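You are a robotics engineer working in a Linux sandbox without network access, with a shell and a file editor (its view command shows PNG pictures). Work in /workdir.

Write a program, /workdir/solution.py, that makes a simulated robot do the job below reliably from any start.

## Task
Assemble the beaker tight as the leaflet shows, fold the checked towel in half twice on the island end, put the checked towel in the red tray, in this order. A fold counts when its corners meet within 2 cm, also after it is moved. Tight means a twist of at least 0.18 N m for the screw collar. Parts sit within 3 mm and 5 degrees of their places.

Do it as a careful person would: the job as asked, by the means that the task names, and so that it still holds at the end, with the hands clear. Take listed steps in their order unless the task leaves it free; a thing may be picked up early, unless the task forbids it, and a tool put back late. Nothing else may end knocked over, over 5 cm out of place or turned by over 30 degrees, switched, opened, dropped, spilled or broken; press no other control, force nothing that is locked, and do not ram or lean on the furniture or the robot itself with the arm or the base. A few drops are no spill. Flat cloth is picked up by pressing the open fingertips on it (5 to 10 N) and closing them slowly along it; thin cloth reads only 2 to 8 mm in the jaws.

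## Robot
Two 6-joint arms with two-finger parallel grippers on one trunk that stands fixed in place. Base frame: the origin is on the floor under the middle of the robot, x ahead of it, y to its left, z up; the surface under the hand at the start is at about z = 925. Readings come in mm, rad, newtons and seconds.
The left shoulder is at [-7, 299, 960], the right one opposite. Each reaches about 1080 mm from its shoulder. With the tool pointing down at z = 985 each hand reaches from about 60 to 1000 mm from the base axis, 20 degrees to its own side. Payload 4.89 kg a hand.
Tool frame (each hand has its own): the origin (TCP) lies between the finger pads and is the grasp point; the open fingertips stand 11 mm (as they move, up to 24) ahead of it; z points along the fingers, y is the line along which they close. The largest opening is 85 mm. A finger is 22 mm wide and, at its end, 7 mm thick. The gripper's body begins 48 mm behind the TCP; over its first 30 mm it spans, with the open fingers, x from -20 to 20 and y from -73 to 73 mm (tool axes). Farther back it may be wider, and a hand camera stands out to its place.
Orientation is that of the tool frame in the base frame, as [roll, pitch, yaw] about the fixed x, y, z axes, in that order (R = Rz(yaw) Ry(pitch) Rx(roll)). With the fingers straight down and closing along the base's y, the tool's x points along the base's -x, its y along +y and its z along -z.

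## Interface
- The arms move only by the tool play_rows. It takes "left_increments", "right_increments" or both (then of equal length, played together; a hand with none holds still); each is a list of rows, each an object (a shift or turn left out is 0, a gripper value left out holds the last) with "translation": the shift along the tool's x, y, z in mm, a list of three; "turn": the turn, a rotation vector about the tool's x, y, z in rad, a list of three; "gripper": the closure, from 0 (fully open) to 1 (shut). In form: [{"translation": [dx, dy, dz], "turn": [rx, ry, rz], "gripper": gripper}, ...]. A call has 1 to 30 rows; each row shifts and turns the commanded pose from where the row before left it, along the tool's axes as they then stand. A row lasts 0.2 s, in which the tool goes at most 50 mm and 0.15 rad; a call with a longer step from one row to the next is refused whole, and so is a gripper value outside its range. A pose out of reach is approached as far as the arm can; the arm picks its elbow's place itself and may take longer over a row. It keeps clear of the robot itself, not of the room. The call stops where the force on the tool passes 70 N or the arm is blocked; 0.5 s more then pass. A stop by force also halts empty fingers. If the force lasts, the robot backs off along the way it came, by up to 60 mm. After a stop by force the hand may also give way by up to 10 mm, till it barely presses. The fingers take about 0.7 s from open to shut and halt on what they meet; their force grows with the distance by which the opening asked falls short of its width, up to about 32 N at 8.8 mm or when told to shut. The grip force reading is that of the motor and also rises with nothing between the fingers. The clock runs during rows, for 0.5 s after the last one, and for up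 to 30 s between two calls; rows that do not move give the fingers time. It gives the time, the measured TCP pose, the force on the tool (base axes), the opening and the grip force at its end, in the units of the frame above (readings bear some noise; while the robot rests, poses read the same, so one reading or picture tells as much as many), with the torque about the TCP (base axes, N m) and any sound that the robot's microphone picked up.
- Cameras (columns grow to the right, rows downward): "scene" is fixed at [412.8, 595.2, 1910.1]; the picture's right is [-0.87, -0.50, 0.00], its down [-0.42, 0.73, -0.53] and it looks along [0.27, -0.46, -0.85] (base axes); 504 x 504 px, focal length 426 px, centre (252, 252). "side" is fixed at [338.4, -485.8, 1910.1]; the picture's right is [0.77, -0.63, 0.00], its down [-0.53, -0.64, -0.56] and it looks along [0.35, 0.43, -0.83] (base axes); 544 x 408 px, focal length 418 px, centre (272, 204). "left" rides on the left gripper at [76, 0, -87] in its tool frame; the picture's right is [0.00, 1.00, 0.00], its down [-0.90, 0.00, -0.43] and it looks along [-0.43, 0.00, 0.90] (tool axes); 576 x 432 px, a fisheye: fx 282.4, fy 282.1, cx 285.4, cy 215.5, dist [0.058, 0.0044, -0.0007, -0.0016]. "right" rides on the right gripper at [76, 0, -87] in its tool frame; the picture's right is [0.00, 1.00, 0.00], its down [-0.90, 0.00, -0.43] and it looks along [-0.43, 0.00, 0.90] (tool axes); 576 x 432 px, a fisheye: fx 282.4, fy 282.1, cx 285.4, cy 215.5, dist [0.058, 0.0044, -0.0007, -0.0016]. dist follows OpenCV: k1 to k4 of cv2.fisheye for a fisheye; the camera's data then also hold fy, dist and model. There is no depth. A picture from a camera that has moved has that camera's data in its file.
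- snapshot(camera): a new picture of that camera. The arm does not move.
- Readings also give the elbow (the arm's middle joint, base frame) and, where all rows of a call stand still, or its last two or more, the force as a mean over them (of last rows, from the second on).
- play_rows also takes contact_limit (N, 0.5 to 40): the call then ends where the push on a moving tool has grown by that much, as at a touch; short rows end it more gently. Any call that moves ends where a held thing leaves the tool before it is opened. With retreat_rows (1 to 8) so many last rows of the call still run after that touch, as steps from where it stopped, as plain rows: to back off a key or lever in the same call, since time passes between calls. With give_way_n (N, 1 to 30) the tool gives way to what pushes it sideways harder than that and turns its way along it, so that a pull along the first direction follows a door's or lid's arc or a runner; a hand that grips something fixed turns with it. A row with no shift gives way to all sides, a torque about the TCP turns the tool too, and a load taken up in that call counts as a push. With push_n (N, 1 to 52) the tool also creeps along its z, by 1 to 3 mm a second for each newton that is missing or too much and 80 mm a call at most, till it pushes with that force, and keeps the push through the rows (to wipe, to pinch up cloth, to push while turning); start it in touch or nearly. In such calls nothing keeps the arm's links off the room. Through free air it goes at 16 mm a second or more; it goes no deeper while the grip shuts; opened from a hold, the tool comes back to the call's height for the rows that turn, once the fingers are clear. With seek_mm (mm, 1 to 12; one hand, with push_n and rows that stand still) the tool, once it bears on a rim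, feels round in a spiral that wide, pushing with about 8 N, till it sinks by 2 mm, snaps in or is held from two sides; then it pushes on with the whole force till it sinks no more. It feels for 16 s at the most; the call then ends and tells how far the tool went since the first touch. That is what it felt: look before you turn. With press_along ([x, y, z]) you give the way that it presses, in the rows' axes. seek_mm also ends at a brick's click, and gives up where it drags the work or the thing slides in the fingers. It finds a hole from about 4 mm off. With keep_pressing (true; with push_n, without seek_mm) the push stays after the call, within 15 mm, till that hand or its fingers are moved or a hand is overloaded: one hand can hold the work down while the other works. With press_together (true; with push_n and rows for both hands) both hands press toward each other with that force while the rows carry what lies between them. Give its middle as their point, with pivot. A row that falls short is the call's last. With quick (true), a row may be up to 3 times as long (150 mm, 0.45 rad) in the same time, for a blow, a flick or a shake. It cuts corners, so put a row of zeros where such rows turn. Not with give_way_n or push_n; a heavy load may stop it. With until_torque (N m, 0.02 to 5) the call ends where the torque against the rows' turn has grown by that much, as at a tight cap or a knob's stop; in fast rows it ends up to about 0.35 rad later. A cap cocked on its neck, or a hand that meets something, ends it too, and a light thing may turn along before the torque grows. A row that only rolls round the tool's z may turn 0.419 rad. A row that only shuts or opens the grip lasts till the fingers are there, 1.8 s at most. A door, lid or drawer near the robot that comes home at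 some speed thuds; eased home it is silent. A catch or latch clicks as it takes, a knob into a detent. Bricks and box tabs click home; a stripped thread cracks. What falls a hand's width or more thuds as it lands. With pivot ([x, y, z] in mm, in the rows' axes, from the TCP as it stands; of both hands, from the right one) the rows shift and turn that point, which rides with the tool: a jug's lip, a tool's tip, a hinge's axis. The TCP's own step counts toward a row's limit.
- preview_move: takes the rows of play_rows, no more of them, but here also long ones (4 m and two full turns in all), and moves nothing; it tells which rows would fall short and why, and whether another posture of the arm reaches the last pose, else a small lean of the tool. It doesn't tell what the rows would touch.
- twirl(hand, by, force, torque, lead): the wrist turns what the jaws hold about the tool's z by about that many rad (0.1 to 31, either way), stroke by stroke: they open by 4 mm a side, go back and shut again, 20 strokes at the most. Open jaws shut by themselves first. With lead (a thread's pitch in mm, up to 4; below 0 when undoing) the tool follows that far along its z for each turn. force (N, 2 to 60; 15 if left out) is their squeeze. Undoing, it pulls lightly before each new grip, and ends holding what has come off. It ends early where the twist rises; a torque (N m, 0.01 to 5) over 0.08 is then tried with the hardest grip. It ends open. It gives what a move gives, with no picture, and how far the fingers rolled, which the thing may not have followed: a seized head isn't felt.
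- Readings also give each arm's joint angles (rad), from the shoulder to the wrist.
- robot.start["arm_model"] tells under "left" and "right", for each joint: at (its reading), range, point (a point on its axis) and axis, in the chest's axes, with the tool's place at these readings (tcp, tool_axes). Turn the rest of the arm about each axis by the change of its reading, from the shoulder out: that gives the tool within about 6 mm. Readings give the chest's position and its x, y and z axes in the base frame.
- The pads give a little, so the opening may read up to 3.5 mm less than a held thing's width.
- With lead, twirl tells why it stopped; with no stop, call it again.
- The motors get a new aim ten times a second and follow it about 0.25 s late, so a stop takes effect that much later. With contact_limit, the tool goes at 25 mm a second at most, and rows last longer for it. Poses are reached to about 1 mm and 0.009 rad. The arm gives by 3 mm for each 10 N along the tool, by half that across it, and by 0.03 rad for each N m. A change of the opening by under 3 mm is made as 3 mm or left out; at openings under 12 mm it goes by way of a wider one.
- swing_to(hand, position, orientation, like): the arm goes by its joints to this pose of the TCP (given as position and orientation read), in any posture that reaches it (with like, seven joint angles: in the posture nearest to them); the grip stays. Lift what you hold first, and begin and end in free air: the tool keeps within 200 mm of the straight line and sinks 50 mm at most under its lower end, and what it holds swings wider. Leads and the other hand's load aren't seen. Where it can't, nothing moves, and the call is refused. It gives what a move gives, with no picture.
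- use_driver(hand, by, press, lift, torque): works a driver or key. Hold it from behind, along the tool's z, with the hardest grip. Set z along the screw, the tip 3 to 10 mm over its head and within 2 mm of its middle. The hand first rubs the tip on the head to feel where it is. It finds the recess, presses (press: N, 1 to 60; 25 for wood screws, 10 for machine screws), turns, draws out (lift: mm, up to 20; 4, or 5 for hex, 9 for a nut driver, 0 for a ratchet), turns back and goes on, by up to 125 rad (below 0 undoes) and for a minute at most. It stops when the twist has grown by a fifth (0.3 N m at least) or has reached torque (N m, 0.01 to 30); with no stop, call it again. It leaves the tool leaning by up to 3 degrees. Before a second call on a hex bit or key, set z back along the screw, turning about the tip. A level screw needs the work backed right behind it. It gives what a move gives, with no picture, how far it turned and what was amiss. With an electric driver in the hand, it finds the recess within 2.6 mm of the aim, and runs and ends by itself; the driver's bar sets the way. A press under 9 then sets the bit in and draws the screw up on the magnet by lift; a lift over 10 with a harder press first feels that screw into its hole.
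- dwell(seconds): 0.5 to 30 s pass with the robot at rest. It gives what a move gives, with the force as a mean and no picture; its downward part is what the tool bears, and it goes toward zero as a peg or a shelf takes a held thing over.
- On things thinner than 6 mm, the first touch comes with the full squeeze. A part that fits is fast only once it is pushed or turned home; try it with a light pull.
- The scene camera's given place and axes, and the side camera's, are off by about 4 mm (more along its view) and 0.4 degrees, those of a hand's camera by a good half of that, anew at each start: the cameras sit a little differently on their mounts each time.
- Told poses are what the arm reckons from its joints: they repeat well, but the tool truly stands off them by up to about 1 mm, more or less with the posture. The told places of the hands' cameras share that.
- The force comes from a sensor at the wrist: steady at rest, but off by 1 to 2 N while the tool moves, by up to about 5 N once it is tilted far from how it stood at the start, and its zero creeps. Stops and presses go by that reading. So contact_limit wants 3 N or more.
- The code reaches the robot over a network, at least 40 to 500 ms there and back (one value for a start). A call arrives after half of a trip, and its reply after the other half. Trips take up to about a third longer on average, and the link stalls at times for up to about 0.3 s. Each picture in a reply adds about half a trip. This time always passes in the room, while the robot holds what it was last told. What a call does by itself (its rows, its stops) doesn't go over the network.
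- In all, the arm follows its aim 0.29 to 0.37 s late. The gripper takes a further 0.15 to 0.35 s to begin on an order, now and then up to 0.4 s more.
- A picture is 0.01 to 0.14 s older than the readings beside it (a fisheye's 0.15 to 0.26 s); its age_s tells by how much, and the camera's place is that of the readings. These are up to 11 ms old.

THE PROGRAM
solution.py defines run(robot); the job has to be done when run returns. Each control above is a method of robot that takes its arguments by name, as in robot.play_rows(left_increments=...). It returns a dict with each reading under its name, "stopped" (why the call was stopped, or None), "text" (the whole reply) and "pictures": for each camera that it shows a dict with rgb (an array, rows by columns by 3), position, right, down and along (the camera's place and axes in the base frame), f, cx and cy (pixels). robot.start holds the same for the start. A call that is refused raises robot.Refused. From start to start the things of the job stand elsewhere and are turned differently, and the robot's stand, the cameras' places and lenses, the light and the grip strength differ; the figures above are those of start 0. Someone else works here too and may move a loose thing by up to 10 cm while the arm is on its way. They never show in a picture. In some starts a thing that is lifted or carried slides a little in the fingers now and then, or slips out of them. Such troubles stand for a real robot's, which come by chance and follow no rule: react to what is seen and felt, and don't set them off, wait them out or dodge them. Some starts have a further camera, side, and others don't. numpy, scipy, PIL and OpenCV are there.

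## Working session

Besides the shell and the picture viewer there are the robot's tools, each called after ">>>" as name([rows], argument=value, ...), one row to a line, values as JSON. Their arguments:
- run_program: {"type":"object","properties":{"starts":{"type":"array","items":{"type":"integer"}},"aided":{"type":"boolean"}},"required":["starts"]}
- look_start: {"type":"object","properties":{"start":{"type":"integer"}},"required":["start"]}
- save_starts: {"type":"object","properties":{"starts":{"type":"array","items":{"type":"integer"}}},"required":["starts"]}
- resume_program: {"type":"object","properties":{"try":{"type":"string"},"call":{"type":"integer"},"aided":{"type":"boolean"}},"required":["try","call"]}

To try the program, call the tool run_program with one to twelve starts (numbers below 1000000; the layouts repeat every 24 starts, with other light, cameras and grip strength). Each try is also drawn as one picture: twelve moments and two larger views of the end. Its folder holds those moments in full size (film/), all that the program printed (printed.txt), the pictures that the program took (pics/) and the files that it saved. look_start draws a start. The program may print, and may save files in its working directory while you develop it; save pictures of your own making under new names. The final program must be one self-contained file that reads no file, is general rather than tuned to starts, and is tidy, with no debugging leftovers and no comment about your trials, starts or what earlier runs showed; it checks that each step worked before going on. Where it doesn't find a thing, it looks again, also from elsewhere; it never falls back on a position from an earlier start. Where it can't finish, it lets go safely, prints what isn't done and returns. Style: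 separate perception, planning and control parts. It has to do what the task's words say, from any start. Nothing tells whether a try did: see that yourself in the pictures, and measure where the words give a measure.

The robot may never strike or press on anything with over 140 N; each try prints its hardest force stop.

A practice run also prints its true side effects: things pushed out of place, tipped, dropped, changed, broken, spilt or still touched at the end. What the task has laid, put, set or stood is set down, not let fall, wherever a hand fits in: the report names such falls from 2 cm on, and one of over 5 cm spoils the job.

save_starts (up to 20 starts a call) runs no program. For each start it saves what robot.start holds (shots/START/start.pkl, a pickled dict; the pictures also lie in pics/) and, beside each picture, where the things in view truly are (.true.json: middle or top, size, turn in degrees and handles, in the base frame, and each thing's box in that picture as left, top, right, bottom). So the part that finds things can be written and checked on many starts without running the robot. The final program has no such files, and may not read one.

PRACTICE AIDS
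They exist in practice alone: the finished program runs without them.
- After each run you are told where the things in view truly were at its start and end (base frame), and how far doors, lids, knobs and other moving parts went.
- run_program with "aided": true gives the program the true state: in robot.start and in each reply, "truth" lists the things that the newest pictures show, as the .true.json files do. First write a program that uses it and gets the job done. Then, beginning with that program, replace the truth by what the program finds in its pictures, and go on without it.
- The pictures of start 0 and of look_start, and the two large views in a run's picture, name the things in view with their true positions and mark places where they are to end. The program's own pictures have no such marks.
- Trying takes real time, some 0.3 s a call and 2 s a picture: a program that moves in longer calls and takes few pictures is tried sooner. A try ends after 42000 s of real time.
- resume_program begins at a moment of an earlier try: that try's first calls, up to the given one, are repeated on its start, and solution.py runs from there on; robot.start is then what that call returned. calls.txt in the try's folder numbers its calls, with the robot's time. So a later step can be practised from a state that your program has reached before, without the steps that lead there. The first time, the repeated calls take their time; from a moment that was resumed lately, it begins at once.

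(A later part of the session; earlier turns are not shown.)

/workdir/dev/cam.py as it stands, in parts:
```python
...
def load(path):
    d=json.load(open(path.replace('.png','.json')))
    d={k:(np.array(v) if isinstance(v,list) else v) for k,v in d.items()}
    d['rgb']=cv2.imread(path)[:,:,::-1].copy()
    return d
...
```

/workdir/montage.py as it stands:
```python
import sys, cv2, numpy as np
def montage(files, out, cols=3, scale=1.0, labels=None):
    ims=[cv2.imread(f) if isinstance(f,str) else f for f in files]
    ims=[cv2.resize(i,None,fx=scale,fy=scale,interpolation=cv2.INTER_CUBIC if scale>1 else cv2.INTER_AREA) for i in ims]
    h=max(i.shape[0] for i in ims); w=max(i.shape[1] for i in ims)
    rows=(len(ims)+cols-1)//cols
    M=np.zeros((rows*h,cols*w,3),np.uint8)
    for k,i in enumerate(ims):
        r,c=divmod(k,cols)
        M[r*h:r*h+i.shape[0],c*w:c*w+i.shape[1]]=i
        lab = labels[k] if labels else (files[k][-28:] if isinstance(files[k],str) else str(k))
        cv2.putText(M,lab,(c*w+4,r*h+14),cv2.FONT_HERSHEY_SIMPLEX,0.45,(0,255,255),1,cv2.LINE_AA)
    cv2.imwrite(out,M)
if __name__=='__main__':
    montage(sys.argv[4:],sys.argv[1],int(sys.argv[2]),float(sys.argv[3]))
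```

```bash
cd /workdir && cat dev/src/b3_flat.py dev/debug.py dev/debug_towel.py dev/xt.py dev/x4.py dev/x3.py dev/tw.sh build.sh; cat dev/queue.txt
```

```text
@dataclass
class Quad:
    """Four corners on the island, anticlockwise from the near right one."""
    corners: np.ndarray

    @property
    def centre(self):
        return self.corners.mean(axis=0)

    @property
    def forward(self):
        return unit(self.corners[1] + self.corners[2] - self.corners[0] - self.corners[3])

    @property
    def leftward(self):
        return np.cross(Z, self.forward)

    @property
    def size(self):
        sides = norm(np.roll(self.corners, -1, axis=0) - self.corners)
        return (sides[:2] + sides[2:]) / 2

    def outside(self, points):
        """How far the points lie outside; below 0 inside."""
        sides = np.roll(self.corners, -1, axis=0) - self.corners
        return np.max([(points - corner) @ unit(np.cross(side, Z)) for corner, side in zip(self.corners, sides)], axis=0)


class PlanView:
    """The island from above at one height, put together from several views."""

    def __init__(self, views, z, cell=2.0, low=(220, -850), high=(1120, 700)):
        self.views, self.z, self.cell = views, z, cell
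        xs, ys = np.arange(low[0], high[0], cell), np.arange(low[1], high[1], cell)
        self.places = np.stack(np.broadcast_arrays(xs[:, None], ys[None], z), axis=-1).astype(np.float32)
        self.uv = [view.project(self.places) for view in views]
        self.seen = np.array([sample(view.sees(), uv) > 0.5 for view, uv in zip(views, self.uv)])

    def where(self, test):
        """The cells that pass the test in most of the views that show them."""
        votes = np.array([sample(np.float32(test(view)), uv) for view, uv in zip(self.views, self.uv)])
        return np.uint8((votes * self.seen).sum(axis=0) > 0.51 * self.seen.sum(axis=0))

    def tidied(self, mask, operation, width):
        disc = cv2.getStructuringElement(cv2.MORPH_ELLIPSE, (int(width / self.cell) | 1,) * 2)
        return cv2.morphologyEx(mask, operation, disc, borderType=cv2.BORDER_CONSTANT, borderValue=0)

    @staticmethod
    def largest(mask):
        labels, count = ndimage.label(mask)
        return labels == np.bincount(labels.ravel())[1:].argmax() + 1 if count else np.zeros(mask.shape, bool)

    def rectangle(self, mask):
        corners = cv2.boxPoints(cv2.minAreaRect(np.ascontiguousarray(self.places[mask][:, :2])))
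        offsets = corners - corners.mean(axis=0)
        corners = corners[np.argsort(np.arctan2(offsets[:, 1], offsets[:, 0]))]
        first = np.argmin([(corners[k] + corners[k - 1])[0] - (corners[k - 2] + corners[k - 3])[0] for k in range(4)])
        return Quad(np.c_[np.roll(corners, -first, axis=0), np.full(4, self.z)])


BOARD_TOP = TABLE + 12
TRAY_RIM = TABLE + 35
TRAY_SIZE = (214, 294)
TOWEL_SIZE = np.array([297.0, 417.0])


def find_board(views):
    plan = PlanView(views, BOARD_TOP)
    wood = plan.where(lambda view: (np.abs(view.red - view.blue - 0.55) < 0.22) & (view.blue < -0.2) & (view.red > 0.08))
    wood = plan.tidied(wood, cv2.MORPH_OPEN, 10) > 0
    if plan.largest(wood).sum() * plan.cell ** 2 < 20000:
        return None
    core = plan.rectangle(plan.largest(wood))
    longer = Quad(core.corners + np.outer([-70, 70, 70, -70], core.forward))
    return plan.rectangle(wood & (longer.outside(plan.places) < 0))


def find_clutter(views):
    """Points on the heap of orange cloth beside the board."""
    plan = PlanView(views, TABLE + 25, 8.0)
    heap = plan.tidied(plan.where(lambda view: (view.red > 0.28) & (view.blue < -0.4)), cv2.MORPH_OPEN, 24)
    return plan.places[plan.tidied(heap, cv2.MORPH_ERODE, 24) > 0] + 20 * Z


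def long_axis(tray):
    """The way along the tray that leads away from the robot."""
    axis = tray.forward if tray.size[0] > tray.size[1] else tray.leftward
    return axis * np.sign(axis[0])


def find_tray(views, way=None):
    """The tray's rim. Where a way along it is given, the end in that way may be hidden."""
    plan = PlanView(views, TRAY_RIM)
    red = plan.tidied(plan.where(lambda view: (view.red > 0.3) & (view.blue > -0.3 * view.red)), cv2.MORPH_OPEN, 4)
    red = plan.largest(plan.tidied(red, cv2.MORPH_CLOSE, 10))
    if red.sum() * plan.cell ** 2 < 8000:
        return None
    tray = plan.rectangle(red)
    if way is not None:
        axis = max((tray.forward, tray.leftward, -tray.forward, -tray.leftward), key=lambda axis: axis @ way)
        runs = tray.corners @ axis
        tray = Quad(tray.corners + np.outer((runs > runs.mean()) * (TRAY_SIZE[1] - np.ptp(runs)), axis))
    return tray if np.abs(np.sort(tray.size) - TRAY_SIZE).max() < 18 else None


@dataclass
class Cloth(Quad):
    """The towel's outline. fill is the share of the four corners' area that it covers, stray what lies outside."""
    fill: float
    stray: float
    whole: bool

    @property
    def folds(self):
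        """How often it is folded in half: 0, 1 or 2; None where it lies otherwise."""
        if self.fill > 0.92 and self.stray < 16:
            for folds, size in enumerate((self.size, self.size * [2, 1], np.sort(self.size) * 2)):
                if np.abs(size - TOWEL_SIZE).max() < 24:
                    return folds
        return None


def stripes_in(plan):
    """The cells that show the towel's green stripes."""
    green = plan.where(lambda view: (np.minimum(-view.red, -view.blue) > 0.13) & (view.light > -0.9) & (view.blue > -0.6))
    return plan.tidied(green, cv2.MORPH_OPEN, 3)


def find_corner(views, corner, ways, lengths):
    """The towel's corner near a supposed one, or None. Its two edges run off the given ways, flat for such lengths."""
    plan = PlanView(views, corner[2], 1.0, corner - 200, corner + 200)
    runs = (plan.places[stripes_in(plan) > 0] - corner) @ np.transpose(ways)
    runs = runs[np.all((runs > -30) & (runs < lengths), axis=1)]
    flat = [np.sort(runs[runs[:, 1 - k] > 30, k]) for k in (0, 1)]
    if min(map(len, flat)) < 200:
        return None
    shift = np.array([side[8] - 1 for side in flat])
    return corner + shift @ np.array(ways) if np.abs(shift).max() < 20 else None


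def find_towel(views, z=TABLE + 2):
    plan = PlanView(views, z, 1.5)
    stripes = stripes_in(plan)
    cloth = plan.largest(plan.tidied(stripes, cv2.MORPH_CLOSE, 44))
    if cloth.sum() * plan.cell ** 2 < 8000:
        return None
    frame, points = plan.rectangle(cloth), plan.places[cloth & (stripes > 0)]
    lines = []
    for start, end in zip(frame.corners, np.roll(frame.corners, -1, axis=0)):
        along = unit(end - start)
        out = np.cross(along, Z)
        u, v = (points - start) @ along, (points - start) @ out
        bins = np.int32(u / norm(end - start) * max(3, int(norm(end - start) / 38)) * 0.999)
        ends = np.array([(u[bins == k][v[bins == k].argmax()], v[bins == k].max()) for k in np.unique(bins)])
        slope = np.median([(b[1] - a[1]) / (b[0] - a[0]) for a in ends for b in ends if b[0] > a[0] + 25])
        offset = np.median(ends[:, 1] - slope * ends[:, 0]) + plan.cell / 2
        normal = out - slope * along
        lines.append(np.r_[normal[:2], normal @ (start + offset * out)])
    pairs = [np.array([lines[k - 1], lines[k]]) for k in range(4)]
    quad = Quad(np.array([at_height(np.linalg.solve(pair[:, :2], pair[:, 2]), z) for pair in pairs]))
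    depth = quad.outside(plan.places)
    return Cloth(quad.corners, cloth[depth < -12].mean(), max(0.0, np.percentile(depth[cloth], 99.9)),
                 plan.seen.any(axis=0)[np.abs(depth) < 8].mean() > 0.97)



# ---- development hooks (not part of the final program)
import pickle, time, traceback, functools, os
np.set_printoptions(precision=1, suppress=True, linewidth=200)
_LOG = open('log.txt', 'w'); _T = {}; _STATE = {'n': 0, 'rig': None, 'scene': None}; _CHECK = {}
_NAMES = {'cup': 'beaker cup', 'handle ring': 'handle ring', 'spout': 'spout', 'screw collar': 'screw collar', 'cover': 'spout cover'}
def _fmt(a):
    if isinstance(a, (float, np.floating)): return f'{a:.2f}'
    if isinstance(a, Pose): return f'{a.p} tilt {np.degrees(angle_between(a.axis, Z)):.0f}'
    if isinstance(a, Shape): return a.name
    if isinstance(a, Cloth): return f'{a.corners[:, :2].round().astype(int).tolist()} size {a.size} fill {a.fill:.2f} stray {a.stray:.0f} whole {a.whole}'
    if isinstance(a, Quad): return f'{a.corners[:, :2].round().astype(int).tolist()}'
    if isinstance(a, (tuple, list)): return '(' + ', '.join(_fmt(x) for x in a[:6]) + ')'
    if isinstance(a, Hand): return a.side
    if isinstance(a, (View, Grip)): return type(a).__name__
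    return str(a)[:160]
def DEBUG(*a):
    rig = _STATE['rig']
    print(f"{_STATE['n']:4} {rig.reading['time'] if rig else 0:6.1f}", *[_fmt(x) for x in a], file=_LOG, flush=True)
def _err(shape, pose):
    t = _T.get(_NAMES.get(shape.name))
    if not t or pose is None: return ''
    return f"err {pose([0, 0, -27 if shape is RING else -shape.height / 2]) - t['centre']} truetilt {t['tilt']}"
class _Spy:
    def __init__(s, robot): s.robot, s.start, s.Refused = robot, robot.start, robot.Refused
    def __getattr__(s, name):
        def call(**k):
            r = getattr(s.robot, name)(**k); _STATE['n'] += 1
            if name == 'snapshot':
                for t in r.get('truth') or []: _T[t['name']] = t
            else:
                heard = [l for l in r['text'].splitlines() if l.startswith('heard')]
                stop = r['stopped'] if r['stopped'] and 'as much as was asked' not in r['stopped'] else ''
                if heard or stop: DEBUG('  !!', stop[:90], *heard)
                if k.get('push_n', 0) > 30 and not k['right_increments'][0] == {}: DEBUG('    twist', r['right_moment'][2], 'z', r['right_position'][2])
            return r
        return call
def _wrap(cls, name, after=None):
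    f = getattr(cls, name, None)
    if f is None: return
    @functools.wraps(f)
    def g(s, *a, **k):
        try: r = f(s, *a, **k)
        except Trouble as e:
            if not getattr(e, 'told', 0): DEBUG('TROUBLE in', name, e); e.told = 1
            raise
        if after: after(s, r, *a, **k)
        else: DEBUG(name, *a, '->', r)
        return r
    setattr(cls, name, g)
_SHAPES = {s.name: s for s in (CUP, RING, SPOUT, COLLAR, COVER, POST)}
def _plain(a):
    if isinstance(a, Shape): return ('@Shape', a.name)
    if isinstance(a, (Pose, Quad)): return ('@obj', type(a).__name__, _plain(vars(a)))
    if isinstance(a, dict): return ('@dict', [(_plain(k), _plain(v)) for k, v in a.items()])
    if isinstance(a, list): return [_plain(x) for x in a]
    return a
def _back(a):
    if isinstance(a, tuple) and a and isinstance(a[0], str):
        if a[0] == '@Shape': return _SHAPES[a[1]]
        if a[0] == '@obj': return globals()[a[1]](**_back(a[2]))
        if a[0] == '@dict': return {_back(k): _back(v) for k, v in a[1]}
    return [_back(x) for x in a] if isinstance(a, list) else a
def CHECK(tag):
    rig = _STATE['rig']
    _CHECK[_STATE['n']] = _plain(dict(scene=vars(_STATE['scene']), start={k: v for k, v in _STATE['start'].items() if k not in ('pictures', 'truth')},
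                                      hands={h.side: [h.mount, h.cast] for h in (rig.left, rig.right)}))
    pickle.dump(_CHECK, open('check.pkl', 'wb')); DEBUG('== CHECK', tag)
def RESUME(robot, folder=None, n=None):
    """dev/resume.txt: try folder and call number"""
    if folder is None: folder, n = open('/workdir/dev/resume.txt').read().split()
    checks = pickle.load(open(f'/workdir/runs/{folder}/check.pkl', 'rb'))
    state = _back(checks[max(k for k in checks if k <= int(n))])
    now, robot.start = robot.start, state['start']
    rig, scene = Rig(robot), Scene()
    rig.reading = now; _STATE['n'] = int(n); vars(scene).update(state['scene'])
    for h in (rig.left, rig.right): h.mount, h.cast = state['hands'][h.side]
    return rig, scene
def _hook(cls, key):
    init = cls.__init__
    def g(s, *a):
        init(s, *a); _STATE[key] = s
        if key == 'rig': _STATE['start'] = a[0].start
    cls.__init__ = g
_hook(Rig, 'rig'); _hook(Scene, 'scene')
_VIEWS = []
def _looked(s, v):
    v.n = _STATE['n']
    _VIEWS.append(dict(n=v.n, side=s.side, tool=(v.tool.p, v.tool.R), opening=s.opening, mount=None if s.mount is None else (s.mount.p, s.mount.R), cast=s.cast, truth=dict(_T)))
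_wrap(Hand, 'look', _looked)
_wrap(Finder, 'search', lambda s, r, *a, **k: DEBUG('  search', s.shape, *r, _err(s.shape, r[0])))
_wrap(Finder, 'follow', lambda s, r, *a, **k: DEBUG('  follow', s.shape, *r, _err(s.shape, r[0])))
_wrap(Finder, 'support', lambda s, r, p: DEBUG('  support', s.shape, r, _err(s.shape, p)))
_wrap(Finder, 'refine_held', lambda s, r, p, tool, *a, **k: DEBUG('  held', s.shape, r[1], 'moved', tool.R.T @ (r[0](s.shape.middle) - p(s.shape.middle)), np.degrees(tool.R.T @ rotvec(r[0].R @ p.R.T)), _err(s.shape, r[0])))
_settled = Finder.settled
def _settled_log(s, pose):
    import sys
    r = _settled(s, pose)
    if sys._getframe(1).f_code.co_name == 'fit': DEBUG('  sits', s.shape, r[1], 'off', r[0].p - pose.p, 'tilt', np.degrees(angle_between(r[0].axis, Z)), _err(s.shape, r[0]))
    return r
Finder.settled = _settled_log
_wrap(Handler, 'take', lambda s, r, shape, *a, **k: DEBUG('take', shape, 'opening', s.hand.opening, 'lean', np.degrees(angle_between(s.hand.pose.axis, -Z))))
_wrap(Handler, 'lower_onto', lambda s, r, *a, **k: DEBUG('  lowered', r))
for _n in ('survey', 'stand_cup_aside', 'fit', 'tighten', 'close_cover'):
    _wrap(Assembler, _n, lambda s, r, *a, _n=_n: CHECK(_n + ' ' + ' '.join(map(_fmt, a))))
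if 'Folder' in globals(): exec(open('/workdir/dev/debug_towel.py').read())
_run = run
def run(robot):
    t0 = time.time()
    try: _run(_Spy(robot))
    except Exception: DEBUG('CRASH'); traceback.print_exc(file=_LOG); print(traceback.format_exc().splitlines()[-1])
    DEBUG('end; real s', time.time() - t0)
    pickle.dump(_VIEWS, open('views.pkl', 'wb'))
def _towel():
    t = _T.get('checked towel')
    if not t: return ''
    C = np.array(t['own_corners']); d = lambda a, b: round(float(norm(C[a] - C[b])))
    return f"true {C[3].round().astype(int).tolist()} {(C[:3] - C[3]).round().astype(int).tolist()} d03 {d(0,3)} d12 {d(1,2)} max {max(d(a, b) for a in range(4) for b in range(4))} top {t['top_z']}"
_wrap(Folder, 'survey', lambda s, r, *a, **k: (DEBUG('survey folds', r.folds, r), DEBUG('   ', _towel()), CHECK('towel')))
_wrap(Folder, 'pinch', lambda s, r, p, *a, **k: DEBUG('pinch', *[x for h in p for x in (h, h.opening, h.pose(24 * Z) - TABLE * Z)]))
_wrap(Folder, 'carry', lambda s, r, p, *a, **k: DEBUG('  carry', *[x for h in p for x in (h.opening, h.pose(24 * Z) - TABLE * Z)]))
for _n in ('fold_away', 'fold_across', 'lay_in_tray'): _wrap(Folder, _n, lambda *a, **k: None)
_find_corner = find_corner
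def find_corner(views, corner, *a):
    r = _find_corner(views, corner, *a)
    t = _T.get('checked towel'); near = ''
    if t and r is not None:
        C = np.array(t['own_corners']); near = (r - C[np.argmin(norm(C - r) + 3 * C[:, 2])])
    DEBUG('  corner', corner[:2], '->', None if r is None else r[:2], 'err', near); return r
_find_tray = find_tray
def find_tray(*a):
    r = _find_tray(*a); t = _T.get('red tray')
    DEBUG('  tray', r and r.size, 'err', r and t and (r.centre - t['centre'])[:2]); return r

def run(robot):
    """towel only: the parts stay on the board"""
    rig, scene = Rig(robot), Scene()
    rig.left.calibrate(Pose(np.array([430.0, 330, 1230]), pointing_down(0, 0.15)))
    rig.right.calibrate(Pose(np.array([470.0, -330, 1230]), pointing_down(0, 0.15)))
    job = Assembler(rig.right, scene)
    job.survey()
    persist(job.stand_cup_aside)
    Folder(rig, scene).finish()
    DEBUG(_towel())

def run(robot):
    """from a resumed state: finish the towel; pops 'folder call [python]' from dev/queue.txt"""
    import fcntl
    with open('/workdir/dev/queue.txt', 'r+') as f:
        lines = f.read().splitlines(); line = lines[0]
        f.seek(0); f.truncate(); f.write('\n'.join(lines[1:]) + '\n')
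    folder, n, *code = line.split(None, 2)
    rig, scene = RESUME(robot, folder, n)
    job = Folder(rig, scene)
    rig.left.look(); job.around = np.array(_T['checked towel']['centre'])
    if code: exec(code[0], globals(), locals())
    try: job.finish()
    finally: print(_towel())

def run(robot):
    """pinch trials on the twice folded towel; pops one line of dev/queue.txt"""
    import fcntl
    with open('/workdir/dev/queue.txt', 'r+') as f:
        lines = f.read().splitlines(); line = lines[0]
        f.seek(0); f.truncate(); f.write('\n'.join(lines[1:]) + '\n')
    folder, n, spec = line.split(None, 2)
    P = eval('dict(' + spec + ')')
    rig, scene = RESUME(robot, folder, n)
    DEBUG(line)
    job, hand = Folder(rig, scene), rig.left
    hand.look()
    C = np.array(_T['checked towel']['own_corners']); DEBUG(_towel())
    if 'iron' in P:
        hand = rig.right; job.park(rig.left); hand.set_opening(0)
        k = C[:, 2].argmax(); mid = np.array(_T['checked towel']['centre'])
        for back, force, rows in P['iron']:
            spot = C[k] + back * np.sign(mid - C[k]) * [1, 1, 0]
            job.go(hand, tips_at(spot, 30, X, -1))
            hand.move(tips_at(spot, 6, X, -1), step=5)
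            hand.press(force, rows); hand.look(); DEBUG('pressed', _towel())
            hand.rise(50); hand.look(); DEBUG('lifted', _towel())
            C = np.array(_T['checked towel']['own_corners'])
            print(back, force, C[:, 2] - TABLE)
        return
    views = [hand.look()]
    towel = find_towel(views); DEBUG(towel)
    job.park(rig.right)
    fw, lf = towel.forward, towel.leftward
    corner = at_height(C.mean(0), TABLE); corner += fw * ((C - corner) @ fw).max() + lf * ((C - corner) @ lf).max()
    kind = P.get('kind', 'end')
    if kind == 'end': pinch = Pinch(corner, -lf, -1, P['inset'], -1, P['w'], P['lean'], P['out'])
    if kind == 'far': pinch = Pinch(corner, -fw, 1, P['inset'], -1, P['w'], P['lean'], P['out'])
    if kind == 'c1': pinch = Pinch(towel.corners[3], fw, -1, P['inset'], 1, P['w'], P['lean'], P['out'])
    if kind == 'c2': pinch = Pinch(towel.corners[1], lf, 1, P['inset'], 1, P['w'], P['lean'], P['out'])
    if kind == 'diag':
        d = unit(-fw - lf); inward = unit(fw - lf)
        pinch = Pinch(corner + P['inset'] * d - P['w'] / 2 * inward, inward, 1, 0, -1, P['w'], P['lean'], 0)
    if kind == 'tip':
        d = unit(-fw - lf)
        pinch = Pinch(corner, d, 1, 0, -1, P['w'], P['lean'], P['out'])
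    hand.set_opening(pinch.opening)
    job.go(hand, pinch.pose(60, lean=pinch.lean))
    hand.move(pinch.pose(25, lean=pinch.lean), step=10)
    hand.trim(pinch.pose(22, lean=pinch.lean))
    low = 8 - tip_ahead(0) + tip_ahead(pinch.opening)
    hand.move(pinch.pose(low, lean=pinch.lean), step=8)
    push = P.get('push', 8)
    hand.play([STILL] * 6, push_n=push)
    tips = lambda: [round(float(hand.pose(np.array([0, s * hand.opening / 2, tip_ahead(hand.opening)]))[2] - TABLE), 1) for s in (-1, 1)]
    DEBUG('pressed', tips(), hand.read('ft_force'), hand.read('moment') * 1000)
    hand.look()
    stages = P.get('stages', 1)
    shares = np.linspace(closure(pinch.opening), 1, P.get('rows', 12) + 1)[1:]
    for part in np.array_split(shares, stages):
        hand.play([{'gripper': s} for s in part] + [STILL] * 2, push_n=push)
        DEBUG('closing', hand.opening, tips(), hand.read('ft_force'))
        if stages > 1: hand.look()
    hand.set_opening(0)
    DEBUG('shut', hand.opening, tips(), hand.read('ft_force')); hand.look(); DEBUG(_towel())
    frame = Pose(corner - (pinch.opening / 2 - 4) * pinch.inward, np.c_[-lf, -fw, np.cross(-lf, -fw)])   # origin: the corner stack
    hold = frame.inverse()(pinch.point)
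    far = np.array([210., 148, 0]); h = norm((far - hold)[:2]); trail = unit((far - hold) * [1, 1, 0])
    trail = turned(P.get('veer', 0) * Z) @ trail
    R0 = frame.R.T @ pinch.pose(0).R
    def at(frame, point, z):
        R = frame.R @ R0
        return Pose(at_height(frame(point), TABLE + z) - 24 * R[:, 2], R)
    hand.move(at(frame, hold, 35), step=8)
    hand.move(*[at(frame, hold + a * h * trail, z * h) for a, z in ((0.3, 0.62), (0.7, 1.0), (0.85, 1.35))], step=12); hand.look(); DEBUG('hang', hand.opening, _towel())
    tray = scene.tray
    way = max((tray.forward, tray.leftward, -tray.forward, -tray.leftward), key=lambda a: a @ X)
    across = np.cross(way, Z) * -np.sign(frame.R[2, 2])
    goal = Pose(tray.centre - 100 * way - 74 * across, np.c_[way, across, frame.R[:, 2]])
    low, slack = P.get('low', 14), P.get('slack', 0)
    path = [(1, 1.35), (1, 1.12), (0.845, 0.96), (0.44, 0.65), (0.1, 0.28)]
    poses = [at(goal, hold + a * (h + slack) * trail, z * h) for a, z in path] + [at(goal, hold, low)]
    hand.travel(poses[0], poses[0].p[2], 15); hand.look()
    hand.move(*poses[1:], step=8); hand.look(); DEBUG('laid', hand.opening, _towel())
    o, out = P.get('open', 36), -(frame.R.T @ pinch.inward)
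    hand.move(at(goal, hold + 10 * out, low), step=8) if P.get('pre') else 0
    hand.set_opening(o); hand.look(); DEBUG('open', _towel())
    stroke = P.get('stroke', pinch.opening - 20)
    hand.move(at(goal, hold + stroke * out, low), step=8)
    hand.rise(60); hand.look(); DEBUG('stroked', _towel())
    def report(tag):
        C = np.array(_T['checked towel']['own_corners']); axes = np.array([-way, -across, Z])
        print(tag, 'gap', norm(C[:, None] - C).max().round(), ((C - C[3]) @ axes.T)[:3].round().astype(int).tolist(), 'top', _T['checked towel']['top_z'] - 929)
        return C
    C = report(spec)
    hand.set_opening(0)
    spot = goal.inverse()(C.mean(0)) + [8, 10, 0]
    hand.move(at(goal, spot, 40), at(goal, spot, 14), step=8); hand.press(8, 8); hand.rise(100); hand.set_opening(50)
    job.look_at(hand, tray.centre, 280); DEBUG('ironed', _towel()); report('ironed')
#!/bin/sh
# tw.sh NNN : towel summary of a run
for d in /workdir/runs/$1_start*; do echo "== $(basename $d)"; grep "survey folds\|    true\|TROUBLE\|!!\|CRASH\|Trouble:" $d/log.txt | sed 's/\[\[[0-9].*\]\] size/size/' | cut -c1-150 | tail -n +${2:-3}; done
#!/bin/sh
# build.sh [final|extra.py]
cd /workdir
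if [ "$1" = final ]; then cat dev/src/[a-e]*.py > solution.py; else cat dev/src/[a-e]*.py $1 dev/debug.py > solution.py; fi
python -m py_compile solution.py && rm -rf __pycache__
```

```bash
cd /workdir && cat dev/src/b1_view.py dev/pics.py; ls runs | tr '\n' ' '
```

```text
# ======================================================================================================
# Perception
# ======================================================================================================


def ramp(values, low, high):
    return np.clip((values - low) / (high - low), 0, 1)


def sample(image, uv):
    """The image's values at pixel places of any array shape."""
    flat = np.asarray(uv, np.float32).reshape(-1, 2)
    padded = np.vstack([flat, np.zeros((-len(flat) % 512, 2), np.float32)]).reshape(-1, 512, 2)
    values = cv2.remap(image, padded, None, cv2.INTER_LINEAR, borderMode=cv2.BORDER_REPLICATE)
    return values.reshape((-1,) + image.shape[2:])[:len(flat)].reshape(uv.shape[:-1] + image.shape[2:])


class View:
    """A picture of a hand camera. Colours are taken relative to that of the island's top."""

    def __init__(self, picture, tool, opening, mount=None, cast=None):
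        u, _, vt = np.linalg.svd(np.array([picture['right'], picture['down'], picture['along']], float).T)
        self.tool, self.carried = tool, []
        self.camera = Pose(np.array(picture['position'], float), u @ vt) if mount is None else tool @ mount
        self.focal = np.array([picture['f'], picture['fy']])
        self.centre = np.array([picture['cx'], picture['cy']])
        self.bend = np.r_[np.array(picture['dist'])[::-1], 1]
        self.rgb = cv2.GaussianBlur(np.asarray(picture['rgb'], np.float32), (0, 0), 0.7) + 4
        self.size = self.rgb.shape[:2]
        rows, columns = np.indices(self.size)
        margin = np.minimum.reduce([rows, columns, self.size[0] - 1 - rows, self.size[1] - 1 - columns]) < 4
        fingers = cv2.dilate(self.mask([self.tool(piece) for piece in gripper_pieces(opening)]), np.ones((7, 7)))
        self.free = (fingers == 0) & ~margin & (np.hypot(columns - self.centre[0], rows - self.centre[1]) < 300)
        self.cast = self.top_colour() if cast is None else cast
        logs = np.log(self.rgb / self.cast)
        self.red, self.blue = logs[..., 0] - logs[..., 1], logs[..., 2] - logs[..., 1]
        plain = self.free & (np.hypot(self.red, self.blue) < 0.05) & (np.abs(logs[..., 1]) < 0.5)
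        self.light = logs[..., 1] - (np.median(logs[..., 1][plain]) if plain.sum() > 2000 else 0)
        r, g, b = np.moveaxis(self.rgb / self.cast, 2, 0)
        self.colour = np.dstack([0.5 * g, 1.5 * (r - g), 1.5 * (b - g)]).astype(np.float32)
        self._tints = {}

    def top_colour(self):
        """The commonest dull colour near the middle of the picture."""
        middle = np.s_[20:240, 120:-120]
        pixels = self.rgb[middle][self.free[middle]]
        chroma = np.log(pixels[:, [0, 2]] / pixels[:, [1]])
        dull = (norm(chroma - [0.05, -0.05]) < 0.2) & (pixels.max(axis=1) < 250) & (pixels[:, 1] > 70)
        near = norm(chroma - np.median(chroma[dull], axis=0)) < 0.05
        return np.median(pixels[dull & near], axis=0)

    def project(self, points):
        local = (points - self.camera.p) @ self.camera.R
        off = np.hypot(local[..., 0], local[..., 1]) + 1e-9
        angle = np.minimum(np.arctan2(off, local[..., 2]), 1.5)
        return self.centre + self.focal * local[..., :2] * (angle * np.polyval(self.bend, angle ** 2) / off)[..., None]

    def mask(self, pieces):
        image = np.zeros(self.size, np.uint8)
        for piece in pieces:
            cv2.fillConvexPoly(image, cv2.convexHull(np.int32(np.round(16 * self.project(piece)))), 1, shift=4)
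        return image

    def tint(self, name):
        """A map that rises by 1 or more from the background to a thing of that colour."""
        if name not in self._tints:
            self._tints[name] = np.float32(TINTS[name](self.red, self.blue, self.light))
        return self._tints[name]

    def sees(self, hidden=()):
        """1 where the picture shows the room; 0 at the fingers and at the given (shape, pose) pairs."""
        covered = self.mask([pose(piece) for shape, pose in hidden for piece in shape.pieces])
        return np.float32(self.free & (cv2.dilate(covered, np.ones((5, 5))) == 0))


TINTS = {
    'teal': lambda red, blue, light: 2 * ramp(blue - red, 0.2, 0.8) * ramp(blue, -0.15, -0.05),
    'yellow': lambda red, blue, light: 2 * ramp(-blue - 1.5 * np.abs(red - 0.05), 0.2, 0.7),
    'white': lambda red, blue, light: -np.hypot(np.hypot(red, blue) / 0.08, np.minimum(light - 0.35, 0) / 0.12),
    'clear': lambda red, blue, light: -np.hypot(np.hypot(red + 0.06, blue - 0.07) / 0.025, (light - 0.15) / 0.12),
    'light': lambda red, blue, light: light / 0.25,
}


@dataclass
class Outline:
    """Points on a thing's edge as a view shows it, with the picture's direction out of the thing."""
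    points: np.ndarray
    uv: np.ndarray
    outward: np.ndarray

    def only(self, keep):
        return Outline(self.points[keep], self.uv[keep], self.outward[keep])


def marked_edges(view, points, along, outward):
    uv = view.project(points)
    normal = unit(view.project(points + along) - uv) @ [[0, 1], [-1, 0]]
    flip = np.sign(np.sum(normal * (view.project(points + outward) - uv), axis=1))
    return Outline(points, uv, normal * flip[:, None])


def outline(view, shape, pose, spacing=3.0):
    """The silhouette of a shape, with a point about every so many pixels."""
    hulls, points, normals = [], [], []
    for piece in shape.pieces:
        corners = pose(piece)
        uv = view.project(corners)
        order = cv2.convexHull(np.float32(uv), returnPoints=False)[:, 0]
        corners, uv = corners[order], uv[order]
        hulls.append(uv)
        sides = np.roll(uv, -1, axis=0) - uv
        run = np.r_[0, np.cumsum(norm(sides))]
        stops = np.arange((0.618 * len(hulls)) % 1 * spacing, run[-1], spacing)
        k = np.searchsorted(run, stops, side='right') - 1
        share = ((stops - run[k]) / norm(sides[k]))[:, None]
        points.append(corners[k] + share * (np.roll(corners, -1, axis=0)[k] - corners[k]))
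        normals.append(unit(sides[k]) @ [[0, -1], [1, 0]])
    points, normals = np.vstack(points), np.vstack(normals)
    edge = Outline(points, view.project(points), normals)
    origin = np.vstack(hulls).min(axis=0) - 3
    canvas = np.zeros(np.int32(3 * (np.vstack(hulls).max(axis=0) - origin + 3))[::-1], np.uint8)
    for hull in hulls:
        cv2.fillConvexPoly(canvas, np.int32(np.round(48 * (hull - origin))), 1, shift=4)
    outside = [sample(canvas, 3 * (edge.uv + gap * normals - origin)) == 0 for gap in (0.7, 2.0)]
    return edge.only(outside[0] & outside[1])


def hole_rim(view, shape, pose):
    rim = circle(shape.hole, 0, 24)
    facing = pose.axis @ unit(view.camera.p - pose.p) > 0.3
    edge = marked_edges(view, pose(rim), unit(np.cross(Z, rim)) @ pose.R.T, -unit(rim) @ pose.R.T)
    return edge.only(np.full(len(rim), facing))


def edge_offsets(view, tint, seen, edge, reach):
    """For each outline point: how far out the picture's edge lies (pixels), how sure that is, and if it can be seen."""
    steps = np.arange(-int(4 * reach) - 5, int(4 * reach) + 6) / 2
    lines = edge.uv[:, None] + steps[:, None] * edge.outward[:, None]
    colour, tints, clear = sample(view.colour, lines), sample(tint, lines), sample(seen, lines)
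    slope = norm(colour[:, 2:] - colour[:, :-2])[:, 1:-1]
    fall = np.tanh(np.maximum(tints[:, :-6] - tints[:, 6:], 0)) * (clear[:, 3:-3] > 0.5)
    before, here, after = slope[:, :-2], slope[:, 1:-1], slope[:, 2:]
    merit = fall * ((here > before) & (here >= after)) * here ** 0.4 * np.exp(-0.5 * (steps[3:-3] / reach) ** 2)
    pick = np.arange(len(merit)), merit.argmax(axis=1)
    bulge = before[pick] - 2 * here[pick] + after[pick] - 1e-9
    offset = steps[3:-3][pick[1]] + np.clip(0.25 * (before[pick] - after[pick]) / bulge, -0.5, 0.5)
    return offset, fall[pick] * (merit[pick] > 0), clear[:, len(steps) // 2] > 0.5


def align(edges_of, pose, spread, reaches, pivot=None):
    """Move a pose till the edges that edges_of(pose) lists lie on those of the pictures.

    edges_of gives (view, tint, seen, outline) tuples. spread holds the doubt about the given pose: three shifts
    and three turns along its own axes. Returns the pose and the share of its edges that the pictures confirm.
    """
    start, change, support = pose, np.zeros(6), 0.0
    pivot = np.zeros(3) if pivot is None else pivot
    for reach in reaches:
        normal, pull, found, count = np.diag(1 / np.square(spread)), -change / np.square(spread), 0.0, 0.0
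        for view, tint, seen, edge in edges_of(pose):
            if len(edge.uv) == 0:
                continue
            offset, sure, visible = edge_offsets(view, tint, seen, edge, reach)
            shift = np.stack([np.sum((view.project(edge.points + d) - edge.uv) * edge.outward, axis=1)
                              for d in start.R.T], axis=1)
            slopes = np.c_[shift, np.cross((edge.points - pose(pivot)) @ start.R, shift)]
            weight = sure * visible / (1 + (offset / (0.6 * reach)) ** 2) ** 2 / (0.7 * reach) ** 2
            normal = normal + slopes.T @ (slopes * weight[:, None])
            pull = pull + slopes.T @ (weight * offset)
            found += np.sum(sure * visible * np.exp(-0.5 * (offset / 0.9) ** 2))
            count += visible.sum() + 0.1 * (~visible).sum()
        change = change + np.linalg.solve(normal, pull)
        R = turned(change[3:])
        pose, support = start @ Pose(change[:3] + pivot - R @ pivot, R), found / (count + 5)
    return pose, support


def calibrate(view):
    """The hand camera's pose in the tool frame, from where it shows the open finger pads."""
    gap, run = WIDEST / 2, np.linspace(-24, 4, 15)
    marks = []
    for side in (-1, 1):
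        marks += [((-10.6, side * gap, z), Z, X) for z in run]
        marks += [((x, side * gap, 10.3), X, -Z) for x in np.linspace(-6, 6, 9)]
        marks += [((11.4, side * (gap + 1.2), z), Z, -side * Y) for z in run]
        marks += [((11.4, side * (gap + 6.5), z), Z, side * Y) for z in run[:10]]
        marks += [((11.4, side * (gap + y), -26.8), Y, -Z) for y in np.linspace(2.5, 5.5, 5)]
    points, along, darker = (np.array(column, float) for column in zip(*marks))
    tint, everywhere = view.tint('light'), np.ones(view.size, np.float32)

    def edges_of(tool):
        return [(view, tint, everywhere, marked_edges(view, tool(points), along @ tool.R.T, darker @ tool.R.T))]

    def contrast(shift):
        edge = edges_of(view.tool.shifted(view.camera.R @ shift))[0][3]
        return np.tanh(sample(tint, edge.uv - 2 * edge.outward) - sample(tint, edge.uv + 2 * edge.outward)).mean()

    shifts = box(np.arange(-6, 6.1, 1.5), np.arange(-6, 6.1, 1.5), np.arange(-15, 15.1, 3))
    tool = view.tool.shifted(view.camera.R @ max(shifts, key=contrast))
    lens = (view.tool.inverse() @ view.camera).p
    tool, support = align(edges_of, tool, [3, 3, 3, 0.003, 0.003, 0.003], (3, 2, 1.5, 1, 1, 1), lens)
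    return tool.inverse() @ view.camera, support

"""pics.py run out cols scale n1 n2 ... : montage of the looks taken at these call numbers"""
import sys, glob, pickle
sys.path[:0]=['/workdir']
from montage import montage
def looks(run):
    V=pickle.load(open(f'/workdir/runs/{run}/views.pkl','rb')); F=sorted(glob.glob(f'/workdir/runs/{run}/pics/*_left.png')+glob.glob(f'/workdir/runs/{run}/pics/*_right.png'), key=lambda f:int(f.split('/')[-1].split('_')[0]))
    F=F[len(F)-len(V):]
    return {v['n']:(v,f) for v,f in zip(V,F)}
if __name__=='__main__':
    L=looks(sys.argv[1]); ns=[int(a) for a in sys.argv[5:]]
    if not ns: print([(n,v['side'][0]) for n,(v,f) in L.items()]); sys.exit()
    montage([L[n][1] for n in ns],sys.argv[2],int(sys.argv[3]),float(sys.argv[4]),[str(n) for n in ns])
003_start0 004_start1 004_start2 004_start7 004_start8 005_start1 006_start1 007_start1 008_start1 009_start1 010_start0 011_start0 012_start0 012_start24 013_start0 013_start24 013_start48 014_start24 015_start24 016_start24 017_start0 017_start1 017_start10 017_start12 017_start2 017_start3 017_start4 017_start5 017_start6 017_start7 017_start8 017_start9 018_start0 019_start0 020_start1 020_start12 020_start2 020_start7 021_start1 022_start1 023_start1 024_start1 025_start1 026_start0 026_start10 026_start2 026_start3 026_start4 026_start5 026_start6 026_start9 027_start0 028_start0 029_start0 030_start0 031_start0 032_start0 033_start0 034_start0 035_start0 036_start0 037_start0 038_start11 038_start13 038_start2 038_start3 038_start5 038_start9 039_start9 040_start13 
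```

View /workdir/start0/pics/000_scene.png

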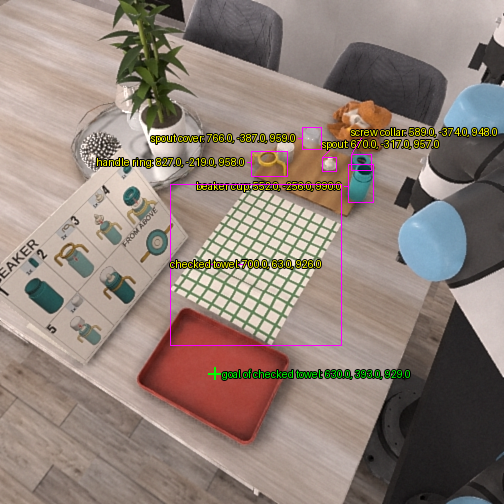

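```bash
cd /workdir && for r in 028 029 030 031 032 033 034 035 036 037; do echo "$r $(head -1 runs/${r}_start0/log.txt | cut -c1-160)"; done; python - <<'E'
import pickle
V=pickle.load(open('/workdir/runs/036_start0/views.pkl','rb'))
print(V[0]['truth']['checked towel'])
print([v['n'] for v in V])
E
cat runs/029_start0/log.txt | cut -c1-200
```

```text
028  110  213.8 026_start0 110 inset=25,w=80,lean=0.06,out=4,push=10
029  110  213.8 026_start0 110 inset=70,w=80,lean=0.06,out=4,push=10
030  110  213.8 026_start0 110 kind='c2',inset=70,w=80,lean=0.06,out=4,push=10
031  110  213.8 026_start0 110 kind='c1',inset=100,w=80,lean=0.06,out=4,push=10,stroke=45
032  110  213.8 026_start0 110 kind='c2',inset=70,w=50,lean=0.08,out=4,push=10,stroke=40
033  110  213.8 026_start0 110 kind='c2',inset=45,w=62,lean=0.07,out=4,push=10,stroke=50
034   86  159.0 026_start0 86 iron=[(5,8,8),(5,15,25),(15,10,8)]
035  110  213.8 026_start0 110 inset=22,w=80,lean=0.06,out=4,push=10
036  110  213.8 026_start0 110 kind='tip',w=80,lean=0.06,out=2,push=10
037  110  213.8 026_start0 110 kind='far',inset=22,w=80,lean=0.06,out=4,push=10,stroke=48
{'name': 'checked towel', 'centre': [528.0, 105.0, 928.0], 'corners': [[450.0, 206.0, 926.0], [451.0, -1.0, 930.0], [600.0, -3.0, 928.0], [598.0, 205.0, 926.0]], 'top_z': 945.0, 'own_corners': [[596.0, 204.0, 928.0], [593.0, 206.0, 929.0], [590.0, 202.0, 936.0], [598.0, 205.0, 926.0]], 'lies_open': 0.27}
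[112, 114, 125, 129, 133, 136, 140, 143, 147, 155]
 110  213.8 026_start0 110 inset=70,w=80,lean=0.06,out=4,push=10
 112  214.8 true [[596, 204, 928], [593, 206, 929], [590, 202, 936], [598, 205, 926]] d03 3 d12 9 d01 4 d23 13 d02 10 d13 6 top 945.0
 114  216.0 [[449, -6], [606, -6], [592, 205], [449, 206]] size [149.9 211.6] fill 0.97 stray 0 whole True
 123  234.0 pressed (4.20, 0.00) [-4.2  1.8  9.8] [410. -30. 130.]
 126  241.1 closing 13.50 (2.70, 1.80) [-1.2 -1.6 10.4]
 127  242.0 shut 13.50 (2.70, 1.80) [-1.4 -1.9 10.5]
 129  243.0 true [[582, 202, 937], [579, 204, 940], [571, 207, 957], [570, 213, 938]] d03 16 d12 19 d01 5 d23 20 d02 23 d13 13 top 968.0
 133  251.1 hang 13.20 true [[582, 85, 1152], [578, 86, 1156], [573, 86, 1179], [582, 91, 1143]] d03 11 d12 24 d01 6 d23 37 d02 28 d13 14 top 1186.0
 140  269.1 laid 9.90 true [[562, 437, 938], [560, 428, 960], [564, 406, 983], [561, 440, 930]] d03 9 d12 32 d01 24 d23 63 d02 55 d13 32 top 989.0
 143  271.5 open true [[557, 438, 933], [554, 430, 941], [551, 423, 961], [565, 456, 930]] d03 20 d12 21 d01 12 d23 47 d02 32 d13 30 top 978.0
 147  277.3 stroked true [[513, 447, 931], [507, 441, 931], [500, 433, 930], [524, 460, 930]] d03 17 d12 11 d01 8 d23 36 d02 19 d13 26 top 968.0
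 150  282.6 end; real s 288.02
```

```bash
cd /workdir && python dev/pics.py 029_start0 && python dev/pics.py 029_start0 v/a.png 3 1.0 124 129 133 140 143 147 2>&1 | tail -2; python dev/pics.py 028_start0
```

```text
[(112, 'l'), (114, 'l'), (125, 'l'), (129, 'l'), (133, 'l'), (136, 'l'), (140, 'l'), (143, 'l'), (147, 'l'), (150, 'l')]
             ~^^^
KeyError: 124
[(112, 'l'), (114, 'l'), (125, 'l'), (129, 'l'), (133, 'l'), (137, 'l'), (141, 'l'), (144, 'l'), (148, 'l'), (151, 'l')]
```

```bash
cd /workdir && python dev/pics.py 029_start0 v/a.png 3 1.0 125 129 133 140 143 147
```

```text
(no output)
```

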